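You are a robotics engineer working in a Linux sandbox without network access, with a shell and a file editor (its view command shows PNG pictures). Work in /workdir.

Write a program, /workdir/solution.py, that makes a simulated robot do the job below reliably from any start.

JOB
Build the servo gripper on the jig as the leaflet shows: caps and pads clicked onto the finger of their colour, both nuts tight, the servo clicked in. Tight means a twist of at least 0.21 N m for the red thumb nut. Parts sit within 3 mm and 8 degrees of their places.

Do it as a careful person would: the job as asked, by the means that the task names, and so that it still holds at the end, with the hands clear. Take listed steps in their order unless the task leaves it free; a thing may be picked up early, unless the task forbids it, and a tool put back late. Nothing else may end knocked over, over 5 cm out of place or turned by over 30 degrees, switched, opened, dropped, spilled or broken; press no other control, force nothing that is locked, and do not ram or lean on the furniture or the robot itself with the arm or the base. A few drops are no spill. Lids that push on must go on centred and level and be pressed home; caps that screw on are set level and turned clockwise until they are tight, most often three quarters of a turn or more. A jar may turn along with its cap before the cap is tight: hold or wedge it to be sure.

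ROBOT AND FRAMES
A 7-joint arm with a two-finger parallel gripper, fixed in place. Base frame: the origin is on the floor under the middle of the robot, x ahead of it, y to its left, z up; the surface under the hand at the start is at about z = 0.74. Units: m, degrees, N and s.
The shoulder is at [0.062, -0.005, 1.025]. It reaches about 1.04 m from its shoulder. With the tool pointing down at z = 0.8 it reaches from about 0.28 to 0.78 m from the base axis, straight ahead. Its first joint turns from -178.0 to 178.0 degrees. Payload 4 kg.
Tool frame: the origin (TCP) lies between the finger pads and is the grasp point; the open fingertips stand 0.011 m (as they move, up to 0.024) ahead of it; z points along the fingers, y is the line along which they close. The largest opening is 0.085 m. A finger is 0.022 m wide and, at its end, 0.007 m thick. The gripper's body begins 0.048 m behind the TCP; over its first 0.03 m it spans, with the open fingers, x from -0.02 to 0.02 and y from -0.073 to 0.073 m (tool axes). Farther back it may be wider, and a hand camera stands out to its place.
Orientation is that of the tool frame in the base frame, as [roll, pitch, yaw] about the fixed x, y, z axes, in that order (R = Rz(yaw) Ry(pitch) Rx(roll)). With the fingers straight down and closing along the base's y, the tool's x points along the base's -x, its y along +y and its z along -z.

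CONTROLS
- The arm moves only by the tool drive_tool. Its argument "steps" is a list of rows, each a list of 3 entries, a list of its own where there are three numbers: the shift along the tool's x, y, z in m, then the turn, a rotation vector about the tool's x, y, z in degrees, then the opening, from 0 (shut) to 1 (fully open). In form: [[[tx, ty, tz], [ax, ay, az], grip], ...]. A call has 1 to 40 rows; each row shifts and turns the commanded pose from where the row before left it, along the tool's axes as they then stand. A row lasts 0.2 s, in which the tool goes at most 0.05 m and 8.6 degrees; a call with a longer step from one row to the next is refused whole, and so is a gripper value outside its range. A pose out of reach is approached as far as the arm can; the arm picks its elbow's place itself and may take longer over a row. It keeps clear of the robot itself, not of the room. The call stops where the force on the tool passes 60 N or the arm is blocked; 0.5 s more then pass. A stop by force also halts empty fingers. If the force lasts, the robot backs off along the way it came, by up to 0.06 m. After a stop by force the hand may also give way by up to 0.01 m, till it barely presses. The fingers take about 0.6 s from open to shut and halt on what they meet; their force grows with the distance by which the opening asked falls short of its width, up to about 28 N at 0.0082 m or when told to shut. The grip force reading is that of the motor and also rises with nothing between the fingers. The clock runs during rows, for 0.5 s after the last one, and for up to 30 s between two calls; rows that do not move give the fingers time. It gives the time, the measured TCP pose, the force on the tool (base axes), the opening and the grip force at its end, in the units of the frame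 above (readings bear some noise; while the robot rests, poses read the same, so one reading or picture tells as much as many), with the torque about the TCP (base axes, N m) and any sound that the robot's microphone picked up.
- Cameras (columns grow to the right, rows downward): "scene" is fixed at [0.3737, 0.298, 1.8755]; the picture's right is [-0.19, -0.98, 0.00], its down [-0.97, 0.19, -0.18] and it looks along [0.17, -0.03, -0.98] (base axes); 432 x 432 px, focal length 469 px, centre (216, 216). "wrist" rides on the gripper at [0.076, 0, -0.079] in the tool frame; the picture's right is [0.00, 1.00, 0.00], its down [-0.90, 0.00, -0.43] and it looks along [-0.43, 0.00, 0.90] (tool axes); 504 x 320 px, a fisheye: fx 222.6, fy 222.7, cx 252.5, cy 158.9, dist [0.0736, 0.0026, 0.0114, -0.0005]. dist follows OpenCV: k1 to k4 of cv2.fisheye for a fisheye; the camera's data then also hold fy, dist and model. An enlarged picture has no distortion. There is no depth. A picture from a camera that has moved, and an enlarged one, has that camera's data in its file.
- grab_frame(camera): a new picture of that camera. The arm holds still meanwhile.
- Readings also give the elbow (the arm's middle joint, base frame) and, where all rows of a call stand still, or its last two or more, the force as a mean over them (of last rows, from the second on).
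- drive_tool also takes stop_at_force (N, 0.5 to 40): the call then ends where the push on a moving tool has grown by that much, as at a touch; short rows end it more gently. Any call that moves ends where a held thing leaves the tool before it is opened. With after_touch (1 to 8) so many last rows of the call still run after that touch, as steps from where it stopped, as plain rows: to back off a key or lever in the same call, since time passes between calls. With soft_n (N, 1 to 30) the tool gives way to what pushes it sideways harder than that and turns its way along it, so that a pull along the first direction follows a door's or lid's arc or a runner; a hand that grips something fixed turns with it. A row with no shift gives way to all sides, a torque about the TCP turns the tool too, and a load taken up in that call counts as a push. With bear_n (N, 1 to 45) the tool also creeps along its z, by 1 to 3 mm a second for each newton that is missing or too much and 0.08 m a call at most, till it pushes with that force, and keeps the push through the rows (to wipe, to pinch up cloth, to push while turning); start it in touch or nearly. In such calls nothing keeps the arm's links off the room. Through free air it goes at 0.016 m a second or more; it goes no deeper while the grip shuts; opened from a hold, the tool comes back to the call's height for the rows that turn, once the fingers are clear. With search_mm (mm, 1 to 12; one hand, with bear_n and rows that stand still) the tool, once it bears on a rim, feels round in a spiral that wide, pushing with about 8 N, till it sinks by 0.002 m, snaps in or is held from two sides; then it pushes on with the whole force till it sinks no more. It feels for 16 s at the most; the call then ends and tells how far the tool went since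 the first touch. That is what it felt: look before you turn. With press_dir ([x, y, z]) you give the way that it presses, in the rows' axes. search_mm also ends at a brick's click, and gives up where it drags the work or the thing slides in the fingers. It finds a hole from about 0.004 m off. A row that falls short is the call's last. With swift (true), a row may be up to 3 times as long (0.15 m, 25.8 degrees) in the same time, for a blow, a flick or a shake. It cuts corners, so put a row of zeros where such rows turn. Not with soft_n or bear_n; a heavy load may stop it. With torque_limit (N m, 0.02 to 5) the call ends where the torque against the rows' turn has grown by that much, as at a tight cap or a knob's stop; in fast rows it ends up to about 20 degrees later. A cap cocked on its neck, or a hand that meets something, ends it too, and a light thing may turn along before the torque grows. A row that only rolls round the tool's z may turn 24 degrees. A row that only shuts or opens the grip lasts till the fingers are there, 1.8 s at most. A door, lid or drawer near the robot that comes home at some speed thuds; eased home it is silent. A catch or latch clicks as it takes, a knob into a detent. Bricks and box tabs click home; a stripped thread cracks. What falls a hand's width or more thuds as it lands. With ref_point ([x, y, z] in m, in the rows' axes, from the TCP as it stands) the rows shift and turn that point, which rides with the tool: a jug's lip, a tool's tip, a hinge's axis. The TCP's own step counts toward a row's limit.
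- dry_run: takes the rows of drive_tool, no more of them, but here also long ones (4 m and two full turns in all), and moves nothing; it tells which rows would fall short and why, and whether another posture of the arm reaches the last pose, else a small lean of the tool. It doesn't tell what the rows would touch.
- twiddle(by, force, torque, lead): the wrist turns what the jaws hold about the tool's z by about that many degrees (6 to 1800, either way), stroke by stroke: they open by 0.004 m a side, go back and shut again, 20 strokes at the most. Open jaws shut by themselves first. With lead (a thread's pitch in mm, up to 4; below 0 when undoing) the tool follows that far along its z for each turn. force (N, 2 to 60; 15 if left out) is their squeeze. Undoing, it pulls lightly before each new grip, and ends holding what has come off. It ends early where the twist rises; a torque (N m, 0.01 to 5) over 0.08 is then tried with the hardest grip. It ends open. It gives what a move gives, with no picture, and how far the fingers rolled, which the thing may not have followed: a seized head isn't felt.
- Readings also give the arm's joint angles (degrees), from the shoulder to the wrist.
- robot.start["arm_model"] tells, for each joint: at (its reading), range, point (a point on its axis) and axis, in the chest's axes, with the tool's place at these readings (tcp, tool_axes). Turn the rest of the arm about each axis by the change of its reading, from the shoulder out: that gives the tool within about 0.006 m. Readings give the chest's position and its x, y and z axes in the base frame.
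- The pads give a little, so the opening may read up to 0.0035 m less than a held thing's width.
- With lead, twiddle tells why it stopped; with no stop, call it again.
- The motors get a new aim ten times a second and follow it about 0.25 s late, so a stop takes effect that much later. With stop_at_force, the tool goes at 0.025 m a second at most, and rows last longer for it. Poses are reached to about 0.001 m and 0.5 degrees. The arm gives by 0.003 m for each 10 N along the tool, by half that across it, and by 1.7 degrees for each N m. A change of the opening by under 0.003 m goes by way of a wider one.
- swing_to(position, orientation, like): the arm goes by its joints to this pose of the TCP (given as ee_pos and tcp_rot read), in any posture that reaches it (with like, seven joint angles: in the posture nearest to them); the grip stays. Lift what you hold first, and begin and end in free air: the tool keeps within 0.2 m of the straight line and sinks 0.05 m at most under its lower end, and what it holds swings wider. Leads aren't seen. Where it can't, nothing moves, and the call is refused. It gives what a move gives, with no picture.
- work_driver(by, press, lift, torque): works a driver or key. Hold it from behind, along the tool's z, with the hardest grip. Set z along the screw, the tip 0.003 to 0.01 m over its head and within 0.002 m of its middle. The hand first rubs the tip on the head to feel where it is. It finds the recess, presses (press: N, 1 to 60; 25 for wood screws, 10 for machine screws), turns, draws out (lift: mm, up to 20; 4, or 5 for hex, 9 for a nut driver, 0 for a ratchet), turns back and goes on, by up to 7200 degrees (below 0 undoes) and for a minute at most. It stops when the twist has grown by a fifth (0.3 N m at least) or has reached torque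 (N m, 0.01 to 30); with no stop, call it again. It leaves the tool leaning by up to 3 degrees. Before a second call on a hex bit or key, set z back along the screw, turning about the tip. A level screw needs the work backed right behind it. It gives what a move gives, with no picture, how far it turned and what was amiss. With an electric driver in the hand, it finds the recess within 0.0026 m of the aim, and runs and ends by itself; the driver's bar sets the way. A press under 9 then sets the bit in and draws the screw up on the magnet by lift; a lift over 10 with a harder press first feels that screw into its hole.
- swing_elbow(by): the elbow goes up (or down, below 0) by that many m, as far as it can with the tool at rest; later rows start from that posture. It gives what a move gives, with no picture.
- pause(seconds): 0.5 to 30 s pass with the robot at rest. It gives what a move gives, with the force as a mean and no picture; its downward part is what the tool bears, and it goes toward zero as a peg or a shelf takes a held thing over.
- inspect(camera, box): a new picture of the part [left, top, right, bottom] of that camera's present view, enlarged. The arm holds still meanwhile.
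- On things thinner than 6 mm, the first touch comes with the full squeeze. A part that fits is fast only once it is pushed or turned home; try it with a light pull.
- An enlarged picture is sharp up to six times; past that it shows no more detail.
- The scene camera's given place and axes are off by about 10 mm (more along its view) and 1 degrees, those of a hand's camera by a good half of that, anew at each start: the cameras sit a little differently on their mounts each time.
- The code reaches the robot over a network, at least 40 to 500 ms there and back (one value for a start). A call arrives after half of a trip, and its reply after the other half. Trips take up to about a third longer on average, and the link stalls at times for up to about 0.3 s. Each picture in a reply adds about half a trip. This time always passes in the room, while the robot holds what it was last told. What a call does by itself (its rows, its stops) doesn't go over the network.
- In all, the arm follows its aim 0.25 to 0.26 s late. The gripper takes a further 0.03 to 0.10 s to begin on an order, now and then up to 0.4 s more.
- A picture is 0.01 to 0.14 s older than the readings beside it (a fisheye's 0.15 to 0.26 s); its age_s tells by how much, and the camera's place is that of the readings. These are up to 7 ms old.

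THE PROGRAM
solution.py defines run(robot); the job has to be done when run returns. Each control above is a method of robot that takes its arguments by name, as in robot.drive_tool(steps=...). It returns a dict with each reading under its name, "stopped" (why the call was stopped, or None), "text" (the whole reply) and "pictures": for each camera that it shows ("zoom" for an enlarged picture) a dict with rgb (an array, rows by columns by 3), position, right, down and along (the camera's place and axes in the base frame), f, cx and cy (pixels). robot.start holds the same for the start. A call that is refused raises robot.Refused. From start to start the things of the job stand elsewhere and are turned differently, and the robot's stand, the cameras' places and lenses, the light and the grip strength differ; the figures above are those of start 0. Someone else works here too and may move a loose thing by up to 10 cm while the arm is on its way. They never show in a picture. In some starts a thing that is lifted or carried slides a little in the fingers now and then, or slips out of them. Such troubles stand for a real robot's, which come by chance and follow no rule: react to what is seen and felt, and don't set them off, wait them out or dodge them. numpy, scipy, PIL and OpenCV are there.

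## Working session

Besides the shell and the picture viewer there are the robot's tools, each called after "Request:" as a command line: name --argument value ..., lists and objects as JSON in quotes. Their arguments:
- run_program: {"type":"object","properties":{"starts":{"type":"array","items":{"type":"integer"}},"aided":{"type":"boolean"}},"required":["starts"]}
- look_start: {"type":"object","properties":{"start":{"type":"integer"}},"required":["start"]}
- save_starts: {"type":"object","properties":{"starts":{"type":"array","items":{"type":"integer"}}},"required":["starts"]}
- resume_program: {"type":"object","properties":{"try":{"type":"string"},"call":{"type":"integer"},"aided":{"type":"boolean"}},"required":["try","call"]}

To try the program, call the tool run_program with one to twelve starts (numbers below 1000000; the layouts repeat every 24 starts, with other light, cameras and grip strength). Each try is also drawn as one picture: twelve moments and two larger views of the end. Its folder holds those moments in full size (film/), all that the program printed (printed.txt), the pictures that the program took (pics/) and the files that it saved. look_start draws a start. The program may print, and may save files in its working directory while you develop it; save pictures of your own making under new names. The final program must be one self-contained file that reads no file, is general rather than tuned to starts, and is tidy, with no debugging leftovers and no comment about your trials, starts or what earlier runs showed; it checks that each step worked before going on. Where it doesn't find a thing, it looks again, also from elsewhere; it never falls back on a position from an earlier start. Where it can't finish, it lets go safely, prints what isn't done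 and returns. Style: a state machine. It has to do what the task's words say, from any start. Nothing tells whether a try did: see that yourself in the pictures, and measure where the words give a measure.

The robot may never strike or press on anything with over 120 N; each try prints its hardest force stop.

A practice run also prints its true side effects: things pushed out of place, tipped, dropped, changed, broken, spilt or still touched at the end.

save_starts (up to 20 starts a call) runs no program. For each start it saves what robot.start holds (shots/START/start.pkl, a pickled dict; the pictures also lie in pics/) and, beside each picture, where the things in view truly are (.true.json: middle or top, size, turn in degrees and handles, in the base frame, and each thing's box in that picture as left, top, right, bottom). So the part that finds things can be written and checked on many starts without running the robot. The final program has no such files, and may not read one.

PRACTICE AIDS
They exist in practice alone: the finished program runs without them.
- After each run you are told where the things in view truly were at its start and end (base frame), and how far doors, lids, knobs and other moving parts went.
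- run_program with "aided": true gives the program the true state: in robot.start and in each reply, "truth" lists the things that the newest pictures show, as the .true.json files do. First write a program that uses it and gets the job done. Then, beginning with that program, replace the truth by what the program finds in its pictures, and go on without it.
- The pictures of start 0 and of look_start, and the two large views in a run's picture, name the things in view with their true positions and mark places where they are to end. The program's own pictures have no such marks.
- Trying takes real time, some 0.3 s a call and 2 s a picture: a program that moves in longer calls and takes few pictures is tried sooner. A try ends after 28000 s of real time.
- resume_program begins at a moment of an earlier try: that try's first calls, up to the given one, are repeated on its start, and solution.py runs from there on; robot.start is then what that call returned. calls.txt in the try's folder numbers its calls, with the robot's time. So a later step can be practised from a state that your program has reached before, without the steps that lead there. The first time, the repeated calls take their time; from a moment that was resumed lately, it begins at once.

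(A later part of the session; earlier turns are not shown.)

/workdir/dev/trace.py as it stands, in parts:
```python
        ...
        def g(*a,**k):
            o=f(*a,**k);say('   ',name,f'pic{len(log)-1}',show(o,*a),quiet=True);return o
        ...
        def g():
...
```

Request:
run_program --starts '[48,49,50,51,55,56,57,58]' --aided true

```text
start 48: the program ran to its end; ended at 581 s after 246 calls; force stops 0; side effects: none; picture: runs/022_start48/film.png
truly, at the start (base frame, m): black palm plate middle [0.524, 0.331, 0.759], turned -77.0 degrees; orange finger middle [0.503, -0.003, 0.754], turned -93.0 degrees; orange gear arm middle [0.719, 0.017, 0.745], turned 7.0 degrees; white link middle [0.65, -0.093, 0.745], turned -99.0 degrees; green finger middle [0.612, 0.562, 0.754], turned -94.0 degrees; green gear arm middle [0.73, 0.421, 0.745], turned -143.0 degrees; white link middle [0.79, 0.548, 0.745], turned 115.0 degrees; brass pinion middle [0.535, -0.206, 0.749], turned -95.0 degrees; blue cover plate middle [0.565, 0.437, 0.747], turned -85.0 degrees; metal spacer middle [0.732, -0.114, 0.746], turned -107.0 degrees; metal spacer middle [0.61, -0.032, 0.746], turned -174.0 degrees; orange retaining cap middle [0.628, 0.017, 0.747], turned 168.0 degrees; orange retaining cap middle [0.451, -0.105, 0.747], turned 32.0 degrees; orange fingertip pad middle [0.464, 0.25, 0.75], turned -45.0 degrees; green retaining cap middle [0.427, -0.149, 0.747], turned 113.0 degrees; green retaining cap middle [0.829, -0.116, 0.747], turned 62.0 degrees
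truly, at the end (base frame, m): black palm plate middle [0.585, 0.17, 0.767], turned -90.0 degrees; orange finger middle [0.503, -0.003, 0.754], turned -93.0 degrees; orange gear arm middle [0.719, 0.017, 0.745], turned 7.0 degrees; white link middle [0.65, -0.093, 0.745], turned -99.0 degrees; green finger middle [0.612, 0.562, 0.754], turned -94.0 degrees; green gear arm middle [0.73, 0.421, 0.745], turned -143.0 degrees; white link middle [0.79, 0.548, 0.745], turned 115.0 degrees; brass pinion middle [0.535, -0.206, 0.749], turned -95.0 degrees; blue cover plate middle [0.586, 0.17, 0.777], turned -90.0 degrees; orange retaining cap middle [0.628, 0.017, 0.747], turned 168.0 degrees; orange retaining cap middle [0.451, -0.105, 0.747], turned 32.0 degrees; orange fingertip pad middle [0.464, 0.25, 0.75], turned -45.0 degrees; green retaining cap middle [0.427, -0.149, 0.747], turned 113.0 degrees; green retaining cap middle [0.829, -0.116, 0.747], turned 62.0 degrees; green fingertip pad middle [0.722, -0.201, 0.75], turned -100.0 degrees; red thumb nut middle [0.505, 0.17, 0.786], turned 177.0 degrees
    find_jig calibrate survey
    14 palm @37: insert
    15 spacer @58: insert
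    16 spacer @78: insert
    17 cover @101: insert
    TW None -> None {'fingers rolled': 11.0, 'strokes': 2} the twist at the wrist rose to the torque asked for
    TW None -> None {'fingers rolled': 1.0, 'strokes': 2} the twist at the wrist rose to the torque asked for
    extra
    TW None -> None {'fingers rolled': 1.0, 'strokes': 2} the twist at the wrist rose to the torque asked for
    18 thumb nut @124: insert screw
    TW None -> None {'fingers rolled': 2.0, 'strokes': 2} the twist at the wrist rose to the torque asked for
    TW None -> None {'fingers rolled': 2.0, 'strokes': 2} the twist at the wrist rose to the torque asked for
    extra
    TW None -> None {'fingers rolled': 2.0, 'strokes': 2} the twist at the wrist rose to the torque asked for
    19 thumb nut @177: insert screw
The gripper is built.
    20 end @233: finish
END done 20 calls 234 pics 31 real 921

start 49: the program ran to its end; ended at 520 s after 235 calls; force stops 0; side effects: none; picture: runs/022_start49/film.png
truly, at the start (base frame, m): black palm plate middle [0.225, 0.515, 0.759], turned -47.0 degrees; orange finger middle [0.444, 0.188, 0.754], turned -45.0 degrees; orange gear arm middle [0.52, 0.311, 0.745], turned -63.0 degrees; white link middle [0.647, 0.372, 0.745], turned 101.0 degrees; green finger middle [0.067, 0.655, 0.754], turned -43.0 degrees; green gear arm middle [0.348, 0.681, 0.745], turned -153.0 degrees; white link middle [0.304, 0.805, 0.745], turned 146.0 degrees; brass pinion middle [0.599, 0.153, 0.749], turned 61.0 degrees; blue cover plate middle [0.14, 0.591, 0.747], turned -56.0 degrees; metal spacer middle [0.417, 0.277, 0.746], turned -51.0 degrees; orange retaining cap middle [0.745, 0.243, 0.747], turned 88.0 degrees; orange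 retaining cap middle [0.654, 0.115, 0.747], turned -90.0 degrees; orange fingertip pad middle [0.234, 0.317, 0.75], turned -111.0 degrees; green retaining cap middle [0.396, 0.232, 0.747], turned -109.0 degrees; green fingertip pad middle [0.515, 0.142, 0.75], turned -19.0 degrees; red thumb nut middle [0.617, 0.233, 0.748], turned 111.0 degrees
truly, at the end (base frame, m): black palm plate middle [0.364, 0.393, 0.767], turned -45.0 degrees; orange finger middle [0.444, 0.188, 0.754], turned -45.0 degrees; orange gear arm middle [0.52, 0.311, 0.745], turned -63.0 degrees; white link middle [0.647, 0.372, 0.745], turned 101.0 degrees; green finger middle [0.067, 0.655, 0.754], turned -43.0 degrees; green gear arm middle [0.348, 0.681, 0.745], turned -153.0 degrees; white link middle [0.304, 0.805, 0.745], turned 146.0 degrees; brass pinion middle [0.599, 0.153, 0.749], turned 61.0 degrees; blue cover plate middle [0.364, 0.393, 0.777], turned -44.0 degrees; orange retaining cap middle [0.745, 0.243, 0.747], turned 88.0 degrees; orange retaining cap middle [0.654, 0.115, 0.747], turned -90.0 degrees; orange fingertip pad middle [0.234, 0.317, 0.75], turned -111.0 degrees; green retaining cap middle [0.396, 0.232, 0.747], turned -109.0 degrees; green retaining cap middle [0.542, 0.178, 0.747], turned 143.0 degrees; green fingertip pad middle [0.515, 0.142, 0.75], turned -19.0 degrees; red thumb nut middle [0.42, 0.45, 0.786], turned 132.0 degrees
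    find_jig calibrate survey
    14 palm @37: insert
    15 spacer @56: insert
    16 spacer @75: insert
    17 cover @96: insert
    TW (162.0, [0.778, 0.794]) -> (139.0, [0.778, 0.794]) {'fingers rolled': 11.0, 'strokes': 2} the twist at the wrist rose to the torque asked for
    TW (139.0, [0.778, 0.794]) -> None {'fingers rolled': 1.0, 'strokes': 2} the twist at the wrist rose to the torque asked for
    extra
    TW None -> None {'fingers rolled': 2.0, 'strokes': 2} the twist at the wrist rose to the torque asked for
    18 thumb nut @116: insert screw
    TW None -> None {'fingers rolled': 12.0, 'strokes': 2} the twist at the wrist rose to the torque asked for
    TW None -> None {'fingers rolled': 2.0, 'strokes': 2} the twist at the wrist rose to the torque asked for
    extra
    TW None -> (-20.0, [0.778, 0.794]) {'fingers rolled': 2.0, 'strokes': 2} the twist at the wrist rose to the torque asked for
    19 thumb nut @169: insert screw
The gripper is built.
    20 end @222: finish
END done 20 calls 223 pics 31 real 891

start 50: the program ran to its end; ended at 905 s after 290 calls; force stops 0; side effects: none; picture: runs/022_start50/film.png
truly, at the start (base frame, m): black palm plate middle [0.372, 0.352, 0.759], turned -38.0 degrees; orange finger middle [0.585, 0.048, 0.754], turned -63.0 degrees; orange gear arm middle [0.711, 0.191, 0.745], turned -45.0 degrees; white link middle [0.94, 0.107, 0.745], turned 11.0 degrees; green finger middle [0.2, 0.503, 0.754], turned 163.0 degrees; green gear arm middle [0.482, 0.469, 0.745], turned -78.0 degrees; white link middle [0.457, 0.661, 0.745], turned -8.0 degrees; brass pinion middle [0.738, 0.08, 0.749], turned 136.0 degrees; blue cover plate middle [0.328, 0.468, 0.747], turned -42.0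 degrees; metal spacer middle [0.78, -0.005, 0.746], turned 141.0 degrees; orange retaining cap middle [0.719, 0.029, 0.747], turned -90.0 degrees; orange retaining cap middle [0.818, 0.019, 0.747], turned -92.0 degrees; orange fingertip pad middle [0.792, 0.144, 0.75], turned -153.0 degrees; green retaining cap middle [0.641, -0.015, 0.747], turned 39.0 degrees; green retaining cap middle [0.623, -0.092, 0.747], turned -62.0 degrees; green fingertip pad middle [0.764, -0.05, 0.75], turned -130.0 degrees
truly, at the end (base frame, m): black palm plate middle [0.505, 0.251, 0.767], turned -45.0 degrees; orange finger middle [0.585, 0.048, 0.754], turned -63.0 degrees; orange gear arm middle [0.711, 0.191, 0.745], turned -45.0 degrees; white link middle [0.94, 0.107, 0.745], turned 11.0 degrees; green finger middle [0.2, 0.503, 0.754], turned 163.0 degrees; green gear arm middle [0.482, 0.469, 0.745], turned -78.0 degrees; white link middle [0.457, 0.661, 0.745], turned -8.0 degrees; brass pinion middle [0.738, 0.08, 0.749], turned 136.0 degrees; blue cover plate middle [0.506, 0.251, 0.777], turned -46.0 degrees; orange retaining cap middle [0.719, 0.029, 0.747], turned -90.0 degrees; orange retaining cap middle [0.818, 0.019, 0.747], turned -92.0 degrees; orange fingertip pad middle [0.792, 0.144, 0.75], turned -153.0 degrees; green retaining cap middle [0.641, -0.015, 0.747], turned 39.0 degrees; green retaining cap middle [0.623, -0.092, 0.747], turned -62.0 degrees; green fingertip pad middle [0.764, -0.05, 0.75], turned -130.0 degrees; red thumb nut middle [0.562, 0.307, 0.786], turned 68.0 degrees
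    find_jig calibrate survey
    14 palm @37: insert
    15 spacer @56: insert
    16 spacer @75: park insert
    17 cover @113: insert
   #179 379s twiddle F[-0.1 -0.8 -0.3] Tz 0.01 g41.2 rel[-0.5 0.5 1.9 0.6 0.2 133.2] q7 -106 fingers rolled: 300.0 / strokes: 5
    TW None -> None {'fingers rolled': 300.0, 'strokes': 5} 
   #180 432s twiddle F[0.4 -0.4 0.5] Tz 0.00 g41.5 rel[-0.2 1.1 0.5 0.4 0.4 88.6] q7 -68 fingers rolled: 300.0 / strokes: 6
    TW None -> None {'fingers rolled': 300.0, 'strokes': 6} 
    TW None -> None {'fingers rolled': 17.0, 'strokes': 2} the twist at the wrist rose to the torque asked for
   #182 511s twiddle F[0.4 -0.1 -0.5] Tz 0.01 g41.5 rel[0.0 2.1 0.2 0.1 0.5 80.0] q7 -60 fingers rolled: 300.0 / strokes: 8
    TW None -> None {'fingers rolled': 300.0, 'strokes': 8} 
    TW None -> None {'fingers rolled': 121.0, 'strokes': 4} the twist at the wrist rose to the torque asked for
    TW None -> None {'fingers rolled': 247.0, 'strokes': 5} the twist at the wrist rose to the torque asked for
   #185 601s twiddle F[-0.3 -0.5 -0.2] Tz 0.00 g41.2 rel[0.3 1.8 0.9 0.8 0.2 54.8] q7 -38 fingers rolled: 300.0 / strokes: 3
    TW None -> None {'fingers rolled': 300.0, 'strokes': 3} 
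    TW None -> None {'fingers rolled': 29.0, 'strokes': 2} the twist at the wrist rose to the torque asked for
    TW None -> None {'fingers rolled': 191.0, 'strokes': 5} the twist at the wrist rose to the torque asked for
    extra
    TW None -> None {'fingers rolled': 22.0, 'strokes': 2} the twist at the wrist rose to the torque asked for
    18 thumb nut @134: insert screw
    TW None -> None {'fingers rolled': 11.0, 'strokes': 2} the twist at the wrist rose to the torque asked for
    TW None -> None {'fingers rolled': 218.0, 'strokes': 5} the twist at the wrist rose to the torque asked for
    TW None -> None {'fingers rolled': 11.0, 'strokes': 2} the twist at the wrist rose to the torque asked for
    extra
    TW None -> None {'fingers rolled': 142.0, 'strokes': 4} the twist at the wrist rose to the torque asked for
    19 thumb nut @193: park insert screw
All parts are on, but: a thumb nut may not be tight.
    20 end @261: finish
END done 20 calls 262 pics 33 real 1488

start 51: the program ran to its end; ended at 578 s after 276 calls; force stops 0; side effects: none; picture: runs/022_start51/film.png
truly, at the start (base frame, m): black palm plate middle [0.237, 0.512, 0.759], turned -48.0 degrees; orange finger middle [0.494, 0.238, 0.754], turned -34.0 degrees; orange gear arm middle [0.609, 0.369, 0.745], turned 80.0 degrees; white link middle [0.741, 0.178, 0.745], turned -87.0 degrees; green finger middle [0.027, 0.651, 0.754], turned 77.0 degrees; green gear arm middle [0.304, 0.736, 0.745], turned 70.0 degrees; white link middle [0.208, 0.809, 0.745], turned 11.0 degrees; brass pinion middle [0.674, 0.142, 0.749], turned -155.0 degrees; blue cover plate middle [0.167, 0.614, 0.747], turned -43.0 degrees; metal spacer middle [0.691, 0.422, 0.746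], turned 163.0 degrees; orange retaining cap middle [0.445, 0.289, 0.747], turned -147.0 degrees; orange retaining cap middle [0.622, 0.053, 0.747], turned 50.0 degrees; orange fingertip pad middle [0.712, 0.492, 0.75], turned -91.0 degrees; green retaining cap middle [0.763, 0.405, 0.747], turned -106.0 degrees; green retaining cap middle [0.605, 0.102, 0.747], turned -114.0 degrees; green fingertip pad middle [0.405, 0.249, 0.75], turned -16.0 degrees
truly, at the end (base frame, m): black palm plate middle [0.4, 0.428, 0.767], turned -45.0 degrees; orange finger middle [0.494, 0.238, 0.754], turned -34.0 degrees; orange gear arm middle [0.609, 0.369, 0.745], turned 80.0 degrees; white link middle [0.741, 0.178, 0.745], turned -87.0 degrees; green finger middle [0.027, 0.651, 0.754], turned 77.0 degrees; green gear arm middle [0.304, 0.736, 0.745], turned 70.0 degrees; white link middle [0.208, 0.809, 0.745], turned 11.0 degrees; brass pinion middle [0.674, 0.142, 0.749], turned -155.0 degrees; blue cover plate middle [0.4, 0.428, 0.777], turned -45.0 degrees; orange retaining cap middle [0.445, 0.289, 0.747], turned -147.0 degrees; orange retaining cap middle [0.622, 0.053, 0.747], turned 50.0 degrees; orange fingertip pad middle [0.712, 0.492, 0.75], turned -91.0 degrees; green retaining cap middle [0.763, 0.405, 0.747], turned -106.0 degrees; green retaining cap middle [0.605, 0.102, 0.747], turned -114.0 degrees; green fingertip pad middle [0.405, 0.249, 0.75], turned -16.0 degrees; red thumb nut middle [0.456, 0.485, 0.786], turned -162.0 degrees
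    find_jig calibrate survey
    14 palm @37: insert
    15 spacer @58: park insert insert
    16 spacer @97: park insert
    17 cover @130: insert
    TW (-139.0, [0.778, 0.794]) -> (-161.0, [0.778, 0.794]) {'fingers rolled': 11.0, 'strokes': 2} the twist at the wrist rose to the torque asked for
    TW (-161.0, [0.778, 0.794]) -> (-162.0, [0.778, 0.794]) {'fingers rolled': 2.0, 'strokes': 2} the twist at the wrist rose to the torque asked for
    extra
    TW (-162.0, [0.778, 0.794]) -> (-162.0, [0.778, 0.794]) {'fingers rolled': 2.0, 'strokes': 2} the twist at the wrist rose to the torque asked for
    18 thumb nut @152: insert screw
    TW (36.0, [0.778, 0.794]) -> (19.0, [0.778, 0.794]) {'fingers rolled': 11.0, 'strokes': 2} the twist at the wrist rose to the torque asked for
    TW (19.0, [0.778, 0.794]) -> (17.0, [0.778, 0.794]) {'fingers rolled': 2.0, 'strokes': 2} the twist at the wrist rose to the torque asked for
    extra
    TW (17.0, [0.778, 0.794]) -> (17.0, [0.778, 0.794]) {'fingers rolled': 1.0, 'strokes': 2} the twist at the wrist rose to the torque asked for
    19 thumb nut @205: insert screw
The gripper is built.
    20 end @263: finish
END done 20 calls 264 pics 34 real 917

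start 55: the program ran to its end; ended at 890 s after 291 calls; force stops 0; side effects: none; picture: runs/022_start55/film.png
truly, at the start (base frame, m): black palm plate middle [0.206, 0.45, 0.759], turned -45.0 degrees; orange finger middle [0.44, 0.24, 0.754], turned -54.0 degrees; orange gear arm middle [0.559, 0.358, 0.745], turned -122.0 degrees; white link middle [0.613, 0.03, 0.745], turned -97.0 degrees; green finger middle [0.008, 0.589, 0.754], turned -118.0 degrees; green gear arm middle [0.269, 0.624, 0.745], turned 59.0 degrees; white link middle [0.282, 0.768, 0.745], turned 144.0 degrees; brass pinion middle [0.551, 0.06, 0.749], turned -59.0 degrees; blue cover plate middle [0.145, 0.522, 0.747], turned -47.0 degrees; metal spacer middle [0.553, 0.187, 0.746], turned 113.0 degrees; metal spacer middle [0.467, 0.123, 0.746], turned -40.0 degrees; orange retaining cap middle [0.236, 0.331, 0.747], turned 40.0 degrees; orange retaining cap middle [0.537, 0.122, 0.747], turned 132.0 degrees; orange fingertip pad middle [0.788, 0.328, 0.75], turned 65.0 degrees; green retaining cap middle [0.606, 0.135, 0.747], turned 124.0 degrees; green retaining cap middle [0.493, 0.16, 0.747], turned 73.0 degrees
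truly, at the end (base frame, m): black palm plate middle [0.364, 0.393, 0.767], turned -45.0 degrees; orange finger middle [0.44, 0.24, 0.754], turned -54.0 degrees; orange gear arm middle [0.559, 0.358, 0.745], turned -122.0 degrees; white link middle [0.613, 0.03, 0.745], turned -97.0 degrees; green finger middle [0.008, 0.589, 0.754], turned -118.0 degrees; green gear arm middle [0.269, 0.624, 0.745], turned 59.0 degrees; white link middle [0.282, 0.768, 0.745], turned 144.0 degrees; brass pinion middle [0.551, 0.06, 0.749], turned -59.0 degrees; blue cover plate middle [0.364, 0.393, 0.777], turned -45.0 degrees; orange retaining cap middle [0.236, 0.331, 0.747], turned 40.0 degrees; orange retaining cap middle [0.537, 0.122, 0.747], turned 132.0 degrees; orange fingertip pad middle [0.788, 0.328, 0.75], turned 65.0 degrees; green retaining cap middle [0.606, 0.135, 0.747], turned 124.0 degrees; green retaining cap middle [0.493, 0.16, 0.747], turned 73.0 degrees; green fingertip pad middle [0.599, 0.307, 0.75], turned 148.0 degrees; red thumb nut middle [0.421, 0.449, 0.786], turned 171.0 degrees
    find_jig calibrate survey
    14 palm @37: insert
    15 spacer @59: insert
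    16 spacer @79: insert
    17 cover @100: insert insert
    TW None -> None {'fingers rolled': 2.0, 'strokes': 2} the twist at the wrist rose to the torque asked for
    TW None -> None {'fingers rolled': 1.0, 'strokes': 2} the twist at the wrist rose to the torque asked for
    extra
    TW None -> None {'fingers rolled': 21.0, 'strokes': 2} the twist at the wrist rose to the torque asked for
    18 thumb nut @147: insert screw
    TW None -> None {'fingers rolled': 246.0, 'strokes': 5} the twist at the wrist rose to the torque asked for
   #251 635s twiddle F[0.1 0.1 -0.4] Tz 0.01 g41.6 rel[-2.9 -0.7 -1.0 0.1 -0.0 126.8] q7 -101 fingers rolled: 300.0 / strokes: 6
    TW None -> None {'fingers rolled': 300.0, 'strokes': 6} 
    TW None -> None {'fingers rolled': 49.0, 'strokes': 2} the twist at the wrist rose to the torque asked for
   #253 694s twiddle F[-0.9 -0.6 0.0] Tz -0.02 g41.9 rel[-4.2 0.7 -2.2 0.0 0.5 129.7] q7 -100 fingers rolled: 300.0 / strokes: 4
    TW None -> None {'fingers rolled': 300.0, 'strokes': 4} 
    TW None -> None {'fingers rolled': 137.0, 'strokes': 5} the twist at the wrist rose to the torque asked for
    TW None -> None {'fingers rolled': 274.0, 'strokes': 7} the twist at the wrist rose to the torque asked for
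   #256 816s twiddle F[0.0 -0.4 -0.7] Tz 0.02 g41.6 rel[-3.3 -0.4 -4.9 0.1 -0.2 125.3] q7 -99 fingers rolled: 300.0 / strokes: 3
    TW None -> None {'fingers rolled': 300.0, 'strokes': 3} 
    TW None -> None {'fingers rolled': 100.0, 'strokes': 4} the twist at the wrist rose to the torque asked for
   #258 879s twiddle F[-0.3 -0.5 1.0] Tz 0.04 g0.0 rel[-4.1 0.8 -8.9 0.1 0.1 50.2] q7 -41 fingers rolled: 150.0 / strokes: 3 / stopped: the grip shut on nothing
    TW None -> None {'fingers rolled': 150.0, 'strokes': 3} the grip shut on nothing
    extra
   #259 882s twiddle F[0.6 0.5 -0.4] Tz -0.01 g0.0 rel[-3.9 0.7 -8.9 0.1 0.1 50.2] q7 -41 fingers rolled: 0.0 / strokes: 0 / stopped: the jaws are shut, and hold nothing
    TW None -> None {'fingers rolled': 0.0, 'strokes': 0} the jaws are shut, and hold nothing
    19 thumb nut @202: insert screw
All parts are on, but: a thumb nut may not be tight.
    20 end @264: finish
END done 20 calls 265 pics 35 real 1432

start 56: the program ran to its end; ended at 541 s after 255 calls; force stops 0; side effects: none; picture: runs/022_start56/film.png
truly, at the start (base frame, m): black palm plate middle [0.272, 0.386, 0.759], turned -41.0 degrees; orange finger middle [0.496, 0.157, 0.754], turned -52.0 degrees; orange gear arm middle [0.668, 0.318, 0.745], turned -3.0 degrees; white link middle [0.649, -0.086, 0.745], turned 109.0 degrees; green finger middle [0.134, 0.547, 0.754], turned 111.0 degrees; green gear arm middle [0.369, 0.547, 0.745], turned 148.0 degrees; white link middle [0.329, 0.659, 0.745], turned -94.0 degrees; brass pinion middle [0.631, 0.155, 0.749], turned -139.0 degrees; blue cover plate middle [0.207, 0.473, 0.747], turned -49.0 degrees; metal spacer middle [0.721, 0.135, 0.746], turned -144.0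 degrees; metal spacer middle [0.561, 0.249, 0.746], turned 125.0 degrees; orange retaining cap middle [0.396, 0.151, 0.747], turned -175.0 degrees; orange retaining cap middle [0.823, 0.079, 0.747], turned 75.0 degrees; orange fingertip pad middle [0.721, 0.218, 0.75], turned 93.0 degrees; green retaining cap middle [0.608, 0.098, 0.747], turned 65.0 degrees; green retaining cap middle [0.603, 0.263, 0.747], turned 104.0 degrees
truly, at the end (base frame, m): black palm plate middle [0.435, 0.322, 0.767], turned -45.0 degrees; orange finger middle [0.496, 0.157, 0.754], turned -52.0 degrees; orange gear arm middle [0.668, 0.318, 0.745], turned -3.0 degrees; white link middle [0.649, -0.086, 0.745], turned 109.0 degrees; green finger middle [0.134, 0.547, 0.754], turned 111.0 degrees; green gear arm middle [0.369, 0.547, 0.745], turned 148.0 degrees; white link middle [0.329, 0.659, 0.745], turned -94.0 degrees; brass pinion middle [0.631, 0.155, 0.749], turned -139.0 degrees; blue cover plate middle [0.435, 0.322, 0.777], turned -45.0 degrees; orange retaining cap middle [0.396, 0.151, 0.747], turned -175.0 degrees; orange retaining cap middle [0.823, 0.079, 0.747], turned 75.0 degrees; orange fingertip pad middle [0.721, 0.218, 0.75], turned 93.0 degrees; green retaining cap middle [0.608, 0.098, 0.747], turned 65.0 degrees; green retaining cap middle [0.603, 0.263, 0.747], turned 104.0 degrees; green fingertip pad middle [0.67, 0.0, 0.75], turned 153.0 degrees; red thumb nut middle [0.491, 0.379, 0.786], turned -162.0 degrees
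    find_jig calibrate survey
    14 palm @37: insert
    15 spacer @60: insert
    16 spacer @83: insert
    17 cover @107: insert
    TW (-140.0, [0.778, 0.794]) -> (-160.0, [0.778, 0.794]) {'fingers rolled': 2.0, 'strokes': 2} the twist at the wrist rose to the torque asked for
    TW (-160.0, [0.778, 0.794]) -> (-162.0, [0.778, 0.794]) {'fingers rolled': 2.0, 'strokes': 2} the twist at the wrist rose to the torque asked for
    extra
    TW (-162.0, [0.778, 0.794]) -> (-163.0, [0.778, 0.794]) {'fingers rolled': 2.0, 'strokes': 2} the twist at the wrist rose to the torque asked for
    18 thumb nut @128: insert screw
    TW None -> None {'fingers rolled': 11.0, 'strokes': 2} the twist at the wrist rose to the torque asked for
    TW None -> None {'fingers rolled': 2.0, 'strokes': 2} the twist at the wrist rose to the torque asked for
    extra
    TW None -> None {'fingers rolled': 23.0, 'strokes': 2} the twist at the wrist rose to the torque asked for
    19 thumb nut @185: insert screw
The gripper is built.
    20 end @242: finish
END done 20 calls 243 pics 31 real 929

start 57: the program ran to its end; ended at 815 s after 352 calls; force stops 0; side effects: none; picture: runs/022_start57/film.png
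truly, at the start (base frame, m): black palm plate middle [0.293, 0.354, 0.759], turned -44.0 degrees; orange finger middle [0.573, 0.114, 0.754], turned 136.0 degrees; orange gear arm middle [0.727, 0.219, 0.745], turned -35.0 degrees; white link middle [0.897, 0.203, 0.745], turned 45.0 degrees; green finger middle [0.377, 0.688, 0.754], turned 53.0 degrees; green gear arm middle [0.421, 0.488, 0.745], turned -31.0 degrees; white link middle [0.356, 0.582, 0.745], turned -39.0 degrees; brass pinion middle [0.673, 0.391, 0.749], turned 165.0 degrees; blue cover plate middle [0.249, 0.491, 0.747], turned -61.0 degrees; metal spacer middle [0.627, 0.227, 0.746], turned 73.0 degrees; metal spacer middle [0.806, 0.172, 0.746], turned -15.0 degrees; orange retaining cap middle [0.444, 0.068, 0.747], turned 7.0 degrees; orange retaining cap middle [0.719, 0.129, 0.747], turned 45.0 degrees; orange fingertip pad middle [0.639, 0.011, 0.75], turned -139.0 degrees; green retaining cap middle [0.706, 0.021, 0.747], turned -145.0 degrees; green retaining cap middle [0.817, 0.116, 0.747], turned -1.0 degrees
truly, at the end (base frame, m): black palm plate middle [0.47, 0.287, 0.767], turned -45.0 degrees; orange finger middle [0.573, 0.114, 0.754], turned 136.0 degrees; orange gear arm middle [0.727, 0.219, 0.745], turned -35.0 degrees; white link middle [0.897, 0.203, 0.745], turned 45.0 degrees; green finger middle [0.377, 0.688, 0.754], turned 53.0 degrees; green gear arm middle [0.421, 0.488, 0.745], turned -31.0 degrees; white link middle [0.356, 0.582, 0.745], turned -39.0 degrees; brass pinion middle [0.673, 0.391, 0.749], turned 165.0 degrees; blue cover plate middle [0.471, 0.287, 0.777], turned -45.0 degrees; orange retaining cap middle [0.444, 0.068, 0.747], turned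 7.0 degrees; orange retaining cap middle [0.719, 0.129, 0.747], turned 45.0 degrees; orange fingertip pad middle [0.639, 0.011, 0.75], turned -139.0 degrees; green retaining cap middle [0.706, 0.021, 0.747], turned -145.0 degrees; green retaining cap middle [0.817, 0.116, 0.747], turned -1.0 degrees; green fingertip pad middle [0.622, -0.086, 0.75], turned -128.0 degrees; red thumb nut middle [0.414, 0.23, 0.786], turned 102.0 degrees
    find_jig calibrate survey
    14 palm @37: insert insert
    15 spacer @68: insert
    16 spacer @88: park insert
    17 cover @123: insert
    TW None -> None {'fingers rolled': 2.0, 'strokes': 2} the twist at the wrist rose to the torque asked for
    TW None -> None {'fingers rolled': 2.0, 'strokes': 2} the twist at the wrist rose to the torque asked for
    extra
    TW None -> None {'fingers rolled': 2.0, 'strokes': 2} the twist at the wrist rose to the torque asked for
    18 thumb nut @146: insert screw
    TW None -> None {'fingers rolled': 11.0, 'strokes': 2} the twist at the wrist rose to the torque asked for
    TW None -> None {'fingers rolled': 30.0, 'strokes': 2} the twist at the wrist rose to the torque asked for
    TW None -> None {'fingers rolled': 2.0, 'strokes': 2} the twist at the wrist rose to the torque asked for
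    extra
    TW None -> None {'fingers rolled': 2.0, 'strokes': 2} the twist at the wrist rose to the torque asked for
    19 thumb nut @198: insert screw lost <1.34 180d z15> rescue park unwind <1.01 90d z14> rescue park unwind <1.34 0d z-0> insert screw
The gripper is built.
    20 end @337: finish
END done 20 calls 338 pics 45 real 1258

start 58: the program ran to its end; ended at 555 s after 257 calls; force stops 0; side effects: none; picture: runs/022_start58/film.png
truly, at the start (base frame, m): black palm plate middle [0.366, 0.282, 0.759], turned -95.0 degrees; orange finger middle [0.293, 0.125, 0.754], turned 176.0 degrees; orange gear arm middle [0.543, -0.08, 0.745], turned -98.0 degrees; white link middle [0.629, -0.004, 0.745], turned -75.0 degrees; green finger middle [0.335, 0.539, 0.754], turned -7.0 degrees; green gear arm middle [0.571, 0.345, 0.745], turned 130.0 degrees; white link middle [0.461, 0.474, 0.745], turned -1.0 degrees; brass pinion middle [0.303, -0.083, 0.749], turned 78.0 degrees; blue cover plate middle [0.375, 0.378, 0.747], turned -81.0 degrees; metal spacer middle [0.606, -0.318, 0.746], turned -118.0 degrees; metal spacer middle [0.435, 0.004, 0.746], turned -178.0 degrees; orange retaining cap middle [0.454, -0.325, 0.747], turned 86.0 degrees; orange fingertip pad middle [0.29, -0.013, 0.75], turned -17.0 degrees; green retaining cap middle [0.384, -0.279, 0.747], turned -13.0 degrees; green retaining cap middle [0.373, -0.003, 0.747], turned -177.0 degrees; green fingertip pad middle [0.637, -0.113, 0.75], turned 109.0 degrees
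truly, at the end (base frame, m): black palm plate middle [0.435, 0.12, 0.767], turned -90.0 degrees; orange finger middle [0.293, 0.125, 0.754], turned 176.0 degrees; orange gear arm middle [0.543, -0.08, 0.745], turned -98.0 degrees; white link middle [0.629, -0.004, 0.745], turned -75.0 degrees; green finger middle [0.335, 0.539, 0.754], turned -7.0 degrees; green gear arm middle [0.571, 0.345, 0.745], turned 130.0 degrees; white link middle [0.461, 0.474, 0.745], turned -1.0 degrees; brass pinion middle [0.303, -0.083, 0.749], turned 78.0 degrees; blue cover plate middle [0.435, 0.12, 0.777], turned -90.0 degrees; orange retaining cap middle [0.454, -0.325, 0.747], turned 86.0 degrees; orange retaining cap middle [0.707, -0.213, 0.747], turned 123.0 degrees; orange fingertip pad middle [0.29, -0.013, 0.75], turned -17.0 degrees; green retaining cap middle [0.384, -0.279, 0.747], turned -13.0 degrees; green retaining cap middle [0.373, -0.003, 0.747], turned -177.0 degrees; green fingertip pad middle [0.637, -0.113, 0.75], turned 109.0 degrees; red thumb nut middle [0.515, 0.121, 0.786], turned -123.0 degrees
    find_jig calibrate survey
    14 palm @34: insert insert
    15 spacer @60: insert
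    16 spacer @79: park insert
    17 cover @114: insert
    TW (-98.0, [0.778, 0.794]) -> (-114.0, [0.778, 0.794]) {'fingers rolled': 17.0, 'strokes': 2} the twist at the wrist rose to the torque asked for
    TW (-114.0, [0.778, 0.794]) -> (-120.0, [0.778, 0.794]) {'fingers rolled': 2.0, 'strokes': 2} the twist at the wrist rose to the torque asked for
    extra
    TW (-120.0, [0.778, 0.794]) -> (-123.0, [0.778, 0.794]) {'fingers rolled': 2.0, 'strokes': 2} the twist at the wrist rose to the torque asked for
    18 thumb nut @136: insert screw
    TW (56.0, [0.778, 0.794]) -> (33.0, [0.778, 0.794]) {'fingers rolled': 11.0, 'strokes': 2} the twist at the wrist rose to the torque asked for
    TW (33.0, [0.778, 0.794]) -> (28.0, [0.778, 0.794]) {'fingers rolled': 2.0, 'strokes': 2} the twist at the wrist rose to the torque asked for
    extra
    TW (28.0, [0.778, 0.794]) -> (25.0, [0.778, 0.794]) {'fingers rolled': 2.0, 'strokes': 2} the twist at the wrist rose to the torque asked for
    19 thumb nut @190: insert screw
The gripper is built.
    20 end @244: finish
END done 20 calls 245 pics 32 real 955
```

```bash
cd /workdir; for s in 55 50; do echo "=== $s"; awk '/^== 19/{p=1} p' runs/022_start$s/detail.txt | awk '/  insert/{q=1} q' | sed 's/aim\[[^]]*\]//' | cut -c1-170 | grep -v "TW " | awk 'NR<=8 || /Tz -?0\.(0[6-9]|[1-9])/ || /twiddle|grew/' | head -30; done; echo === 57;  awk '/^== 19/{p=1} p' runs/022_start57/detail.txt | sed 's/aim\[[^]]*\]//' | cut -c1-170 | awk '/  lost/{exit} {print}' | tail -32
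```

```text
=== 55
  insert
   #214 455s d4 F[-0.6 -0.7 0.2] Tz 0.00 g27.3 rel[-0.5 0.6 -9.3 -0.2 0.2 -0.0]  q7 -12 
   #215 456s d1 F[0.1 0.3 0.1] Tz -0.05 g27.3 rel[0.5 -0.5 -9.4 0.3 -0.0 -0.0]  q7 -11 
   #216 457s d1 F[-0.1 -0.5 0.2] Tz -0.04 g27.3 rel[-0.2 0.7 -10.3 0.3 -0.0 -0.0]  q7 -11 
   #217 458s d1 F[-0.3 0.0 0.6] Tz 0.00 g27.3 rel[-0.2 -0.3 -9.6 -0.2 0.2 -0.0]  q7 -12 
   #218 459s d5 F[0.3 -0.3 1.8] Tz 0.02 g27.3 rel[-0.2 0.3 -5.6 -0.2 0.2 -0.0]  q7 -12 
  screw
   #219 462s d7 F[-4.6 -10.7 7.4] Tz 0.02 g26.7 rel[-5.1 1.9 -5.0 -0.8 -0.1 138.5]  q7 -77 
   #247 548s d14 F[-2.1 -2.1 0.5] Tz -0.04 g27.4 rel[-2.6 3.7 -0.5 -0.5 0.2 90.8]  q7 -47 stopped in row 14: the torque grew by the amount asked; the commanded pose is no
   #250 594s twiddle F[-0.1 0.6 0.6] Tz -0.03 g41.6 rel[-3.0 0.6 -0.1 -0.2 0.1 65.4]  q7 -56 fingers rolled: 246.0 / strokes: 5 / stopped: the twist at the wrist rose to 
   #251 635s twiddle F[0.1 0.1 -0.4] Tz 0.01 g41.6 rel[-2.9 -0.7 -1.0 0.1 -0.0 126.8]  q7 -101 fingers rolled: 300.0 / strokes: 6
   #252 651s twiddle F[0.1 0.0 -0.3] Tz -0.02 g42.3 rel[-3.1 0.5 -1.1 0.1 0.1 178.3]  q7 -141 fingers rolled: 49.0 / strokes: 2 / stopped: the twist at the wrist rose to 
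   #253 694s twiddle F[-0.9 -0.6 0.0] Tz -0.02 g41.9 rel[-4.2 0.7 -2.2 0.0 0.5 129.7]  q7 -100 fingers rolled: 300.0 / strokes: 4
   #254 734s twiddle F[-0.4 0.6 0.4] Tz 0.00 g42.0 rel[-3.6 -0.1 -2.4 -0.1 0.3 72.7]  q7 -58 fingers rolled: 137.0 / strokes: 5 / stopped: the twist at the wrist rose to 
   #255 791s twiddle F[-0.3 -0.8 -0.4] Tz 0.03 g42.3 rel[-3.6 -0.2 -4.1 -0.1 -0.1 5.0]  q7 -8 fingers rolled: 274.0 / strokes: 7 / stopped: the twist at the wrist rose to
   #256 816s twiddle F[0.0 -0.4 -0.7] Tz 0.02 g41.6 rel[-3.3 -0.4 -4.9 0.1 -0.2 125.3]  q7 -99 fingers rolled: 300.0 / strokes: 3
   #257 845s twiddle F[-0.5 -0.7 -0.2] Tz -0.03 g41.6 rel[-3.8 -0.5 -5.2 0.2 0.1 70.3]  q7 -56 fingers rolled: 100.0 / strokes: 4 / stopped: the twist at the wrist rose t
   #258 879s twiddle F[-0.3 -0.5 1.0] Tz 0.04 g0.0 rel[-4.1 0.8 -8.9 0.1 0.1 50.2]  q7 -41 fingers rolled: 150.0 / strokes: 3 / stopped: the grip shut on nothing
   #259 882s twiddle F[0.6 0.5 -0.4] Tz -0.01 g0.0 rel[-3.9 0.7 -8.9 0.1 0.1 50.2]  q7 -41 fingers rolled: 0.0 / strokes: 0 / stopped: the jaws are shut, and hold nothing
=== 50
  insert
   #219 718s d4 F[0.3 0.6 -0.9] Tz 0.02 g27.4 rel[-0.8 -0.0 -7.0 -0.1 -0.0 -0.0]  q7 10 
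   #220 718s d2 F[-0.2 -0.1 -0.1] Tz -0.03 g27.4 rel[-0.5 -0.2 -9.9 -0.1 -0.0 -0.0]  q7 10 
   #221 720s d5 F[-0.2 -0.9 4.7] Tz -0.01 g27.4 rel[-0.3 0.5 -5.9 -0.1 -0.0 -0.0]  q7 10 
  screw
   #222 723s d7 F[-1.3 -1.3 5.7] Tz -0.02 g27.4 rel[-0.1 0.3 -5.2 -0.0 0.4 159.6]  q7 -90 
   #223 724s d1 F[-0.7 0.6 0.3] Tz 0.02 g35.6 rel[-0.2 0.2 -5.2 -0.0 0.4 159.6]  q7 -90 
   #224 728s d14 F[0.3 0.1 1.1] Tz -0.02 g35.6 rel[0.2 0.9 -3.3 -0.4 0.0 -140.7]  q7 109 
   #234 756s d14 F[0.0 -0.5 -0.2] Tz 0.06 g28.0 rel[-0.2 0.2 0.6 -0.1 0.5 111.2]  q7 -47 
   #250 802s d14 F[0.4 0.5 0.3] Tz -0.08 g27.6 rel[0.2 1.0 1.6 -0.4 0.1 51.0]  q7 -16 stopped in row 13: the torque grew by the amount asked; the commanded pose is now th
   #253 816s twiddle F[-0.6 -0.3 -0.8] Tz 0.01 g41.1 rel[-0.1 0.3 1.4 -0.3 -0.2 17.6]  q7 -12 fingers rolled: 11.0 / strokes: 2 / stopped: the twist at the wrist rose to 
   #254 855s twiddle F[0.3 0.2 0.1] Tz -0.03 g40.7 rel[0.4 0.7 0.6 -0.3 -0.0 88.8]  q7 -63 fingers rolled: 218.0 / strokes: 5 / stopped: the twist at the wrist rose to th
   #255 868s twiddle F[0.8 0.3 -0.2] Tz 0.00 g42.0 rel[-0.0 1.8 0.2 -0.4 -0.1 110.7]  q7 -79 fingers rolled: 11.0 / strokes: 2 / stopped: the twist at the wrist rose to t
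   #256 897s twiddle F[0.2 0.0 -0.3] Tz 0.03 g42.0 rel[-0.1 1.6 -0.5 -0.0 0.0 81.5]  q7 -56 fingers rolled: 142.0 / strokes: 4 / stopped: the twist at the wrist rose to t
=== 57
== 19 thumb nut call 198 clock 431.9 real 733 q [ 33.  46.  -6.  72.   4.  63. -43.]
  choose
  approach
   #199 436s d15 F[0.2 0.6 -0.4] Tz 0.00 g85.3 at[741 80 845]  q7 -8 
   #200 437s pause F[0.3 -0.1 0.3] Tz 0.03 g85.3 at[741 80 845]  q7 -8 
    settle pic30 share 0.98 score 0.92 at 336.67 45.51 moved 0.6
  pick builds=True cost 0.0 lean 0 twist 3 open 38 hold [0 0]
   #202 440s d5 F[-0.2 -0.2 0.1] Tz 0.04 g37.6 rel[0.5 0.0 -75.1 0.2 0.0 0.2]  q7 1 
   #203 443s d13 F[0.0 0.3 -0.6] Tz -0.02 g37.6 rel[0.7 0.5 -13.6 0.2 0.0 0.2]  q7 0 
   #204 445s d6 F[-0.2 -0.5 0.5] Tz -0.01 g37.6 rel[0.5 0.3 1.0 0.2 -0.1 0.2]  q7 0 
   #205 446s d1 F[0.5 0.5 0.7] Tz -0.01 g27.9 rel[0.6 0.3 0.7 0.2 0.0 0.2]  q7 0 
   #206 448s d4 F[0.9 0.0 -1.2] Tz 0.01 g27.9 rel[0.0 0.6 -29.1 0.2 -0.1 0.2]  q7 0 
  carry_over
   #207 452s d16 F[-1.0 -0.2 -0.4] Tz -0.01 g27.9 at[414 230 826]  q7 -2 
  align
   #208 453s pause F[0.2 0.2 -0.4] Tz -0.01 g27.9 at[414 230 826]  q7 -2 
    held_pose pic31 share 0.85 mid-shift(tool) -0.47 -0.34 0.18 turn -0.07 -0.28 0.02 gap 27.9
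  insert
   #210 455s d4 F[0.1 0.3 0.1] Tz -0.01 g27.9 rel[-0.1 0.6 -7.7 -0.1 0.1 -0.1]  q7 -2 
   #211 456s d2 F[0.3 0.3 -0.6] Tz -0.01 g27.9 rel[-0.4 0.2 -10.1 -0.1 0.1 -0.1]  q7 -2 
   #212 458s d5 F[-0.8 0.5 0.3] Tz 0.01 g27.9 rel[1.5 0.2 -8.0 -0.1 0.1 -0.1]  q7 -2 STOP5
  screw
   #213 461s d7 F[-0.4 0.7 1.4] Tz -0.01 g27.9 rel[0.1 0.0 -8.4 -0.3 -0.2 148.1]  q7 -88 
   #214 462s d1 F[-0.5 -0.5 -0.6] Tz 0.04 g35.7 rel[0.2 0.2 -7.1 -0.2 -0.2 148.0]  q7 -88 
   #215 467s d14 F[0.5 -0.1 -0.3] Tz -0.01 g35.7 rel[0.8 0.4 -6.1 -0.0 0.3 -151.8]  q7 110 
   #216 468s d1 F[1.7 -5.6 3.4] Tz 0.02 g24.8 rel[-0.2 4.3 -7.2 0.2 -0.5 -151.6]  q7 110 
   #217 472s d12 F[1.9 -0.1 1.1] Tz 0.00 g24.3 rel[1.6 0.5 -5.9 0.4 0.5 108.3]  q7 -50 
   #218 473s d1 F[-0.4 -0.2 -0.1] Tz 0.01 g35.8 rel[0.8 -0.1 -5.0 0.1 -0.1 108.1]  q7 -50 
   #219 478s d14 F[-0.7 1.1 0.0] Tz 0.00 g35.8 rel[1.6 0.4 -6.1 -0.1 -0.1 167.9]  q7 145 
   #220 479s d1 F[-0.3 -0.2 0.2] Tz 0.02 g23.9 rel[0.7 0.1 -5.4 -0.3 0.0 168.0]  q7 145 
```

```bash
cd /workdir && for s in 48 49 50 51 55 56 57 58; do echo -n "$s: "; awk '/^== 18/{p=1} p' runs/022_start$s/detail.txt | awk '/  pick/{q=1} /  carry_over/{q=0} q' | grep -o " g[0-9.]*" | tr '\n' ' '; grep -h "grew" runs/022_start$s/detail.txt | grep -o "Tz [-0-9.]*" | tr '\n' ' '; echo; done; git -C /workdir status >/dev/null 2>&1 && echo git
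```

```text
48:  g37.7  g37.7  g37.7  g37.7  g27.8  g27.8  g37.4  g37.4  g37.4  g27.9  g27.9 Tz 0.00 Tz -0.15 
49:  g37.3  g37.3  g37.3  g27.3  g27.3  g37.5  g37.5  g37.5  g27.4  g27.4 Tz -0.11 Tz -0.09 
50:  g37.9  g37.9  g37.9  g28.2  g28.2  g37.5  g37.5  g37.5  g37.5  g28.0  g28.0  g28.0  g28.0  g28.0  g41.8  g41.8  g85.3  g85.3  g37.6  g37.6  g37.6  g28.1  g28.1 Tz -0.04 Tz -0.08 
51:  g37.3  g37.3  g37.3  g37.3  g28.0  g28.0  g37.2  g37.2  g37.2  g37.2  g37.2  g37.2  g27.8  g27.8 Tz -0.08 Tz -0.11 
55:  g37.1  g37.1  g37.9  g37.1  g28.0  g28.0  g37.6  g37.6  g37.6  g27.3  g27.3 Tz -0.02 Tz -0.04 
56:  g37.5  g37.5  g37.5  g37.5  g27.8  g27.8  g37.5  g37.5  g37.5  g37.5  g28.0  g28.0 Tz 0.03 Tz -0.09 
57:  g37.6  g37.6  g37.6  g27.3  g27.3  g37.6  g37.6  g37.6  g27.9  g27.9  g40.3  g40.3  g40.3  g40.3  g27.8  g27.8  g27.8  g27.8  g27.8  g42.4  g42.4  g42.4  g42.4  g85.4  g85.4  g85.4  g85.4  g85.4  g85.4  g39.7  g39.7  g39.7  g27.3  g27.3  g27.3  g27.3  g27.3  g40.7  g40.7  g40.7  g40.7  g85.3  g85.3  g85.3  g85.3  g85.3  g85.3  g85.3  g85.3  g37.8  g37.8  g37.8  g27.1  g27.1 Tz -0.03 Tz -0.02 
58:  g37.7  g37.7  g37.7  g37.7  g28.1  g28.1  g37.8  g37.8  g37.8  g37.8  g27.1  g27.1 Tz -0.05 Tz -0.12 
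```

```bash
cd /workdir && for f in runs/0{0[5-9],1[0-8],22}_*/detail.txt; do [ -f $f ] && awk '/^  screw/{if(prev~/#/) {p=prev; getline n; getline; getline; getline g; print FILENAME, p, "||", n, "||", g}} {prev=$0}' $f; done | sed 's/aim\[[^]]*\]//g' | python3 -c "
import sys,re
for l in sys.stdin:
    r=re.findall(r'F\[([^]]*)\] Tz \S+ g(\S+) rel\[([^]]*)\]',l)
    if len(r)<3: continue
    a=[float(x) for x in r[0][2].split()];F=[float(x) for x in r[0][0].split()];F2=[float(x) for x in r[1][0].split()];b=[float(x) for x in r[1][2].split()]
    print(l.split()[0][5:17],'z %.1f Fz %.1f'%(a[2],F[2]),'STOP' if 'STOP' in l.split('||')[0] else '    ','| after: xy %.1f z %.1f Fxy %.1f Fz %.1f'%((b[0]**2+b[1]**2)**.5,b[2],(F2[0]**2+F2[1]**2)**.5,F2[2]),'regrip',r[2][1])
" | sort -k3,3n | awk '{print}' | (head -14; echo ...; tail -8)
```

```text
022_start57/ z -8.0 Fz 0.3 STOP | after: xy 0.1 z -8.4 Fxy 0.8 Fz 1.4 regrip 24.8
013_start3/d z -7.2 Fz 0.0 STOP | after: xy 2.2 z -5.8 Fxy 5.3 Fz 0.7 regrip 27.8
022_start49/ z -6.8 Fz 3.4      | after: xy 0.5 z -6.4 Fxy 1.4 Fz 2.7 regrip 27.2
013_start5/d z -6.2 Fz 2.7      | after: xy 1.9 z -5.8 Fxy 3.9 Fz 2.1 regrip 27.0
015_start31/ z -6.1 Fz 7.9      | after: xy 21.8 z -6.3 Fxy 2.9 Fz 1.4 regrip 24.5
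012_start2/d z -6.0 Fz 2.3      | after: xy 2.1 z -5.2 Fxy 1.6 Fz 2.9 regrip 27.8
013_start5/d z -6.0 Fz 2.3      | after: xy 0.8 z -5.7 Fxy 1.3 Fz 3.5 regrip 28.1
014_start2/d z -6.0 Fz 5.0      | after: xy 0.8 z -5.5 Fxy 4.1 Fz 4.4 regrip 27.2
014_start1/d z -5.9 Fz 4.3      | after: xy 0.2 z -5.4 Fxy 5.7 Fz 5.6 regrip 27.0
015_start25/ z -5.9 Fz 4.0      | after: xy 0.9 z -5.5 Fxy 2.3 Fz 3.3 regrip 27.9
022_start48/ z -5.9 Fz 2.9      | after: xy 1.6 z -5.3 Fxy 4.4 Fz 2.1 regrip 27.9
022_start50/ z -5.9 Fz 4.7      | after: xy 0.3 z -5.2 Fxy 1.8 Fz 5.7 regrip 27.7
022_start57/ z -5.9 Fz 2.4      | after: xy 3.3 z -5.1 Fxy 9.1 Fz 4.7 regrip 27.2
012_start2/d z -5.8 Fz 3.5      | after: xy 1.1 z -5.7 Fxy 1.6 Fz 2.5 regrip 28.0
...
```

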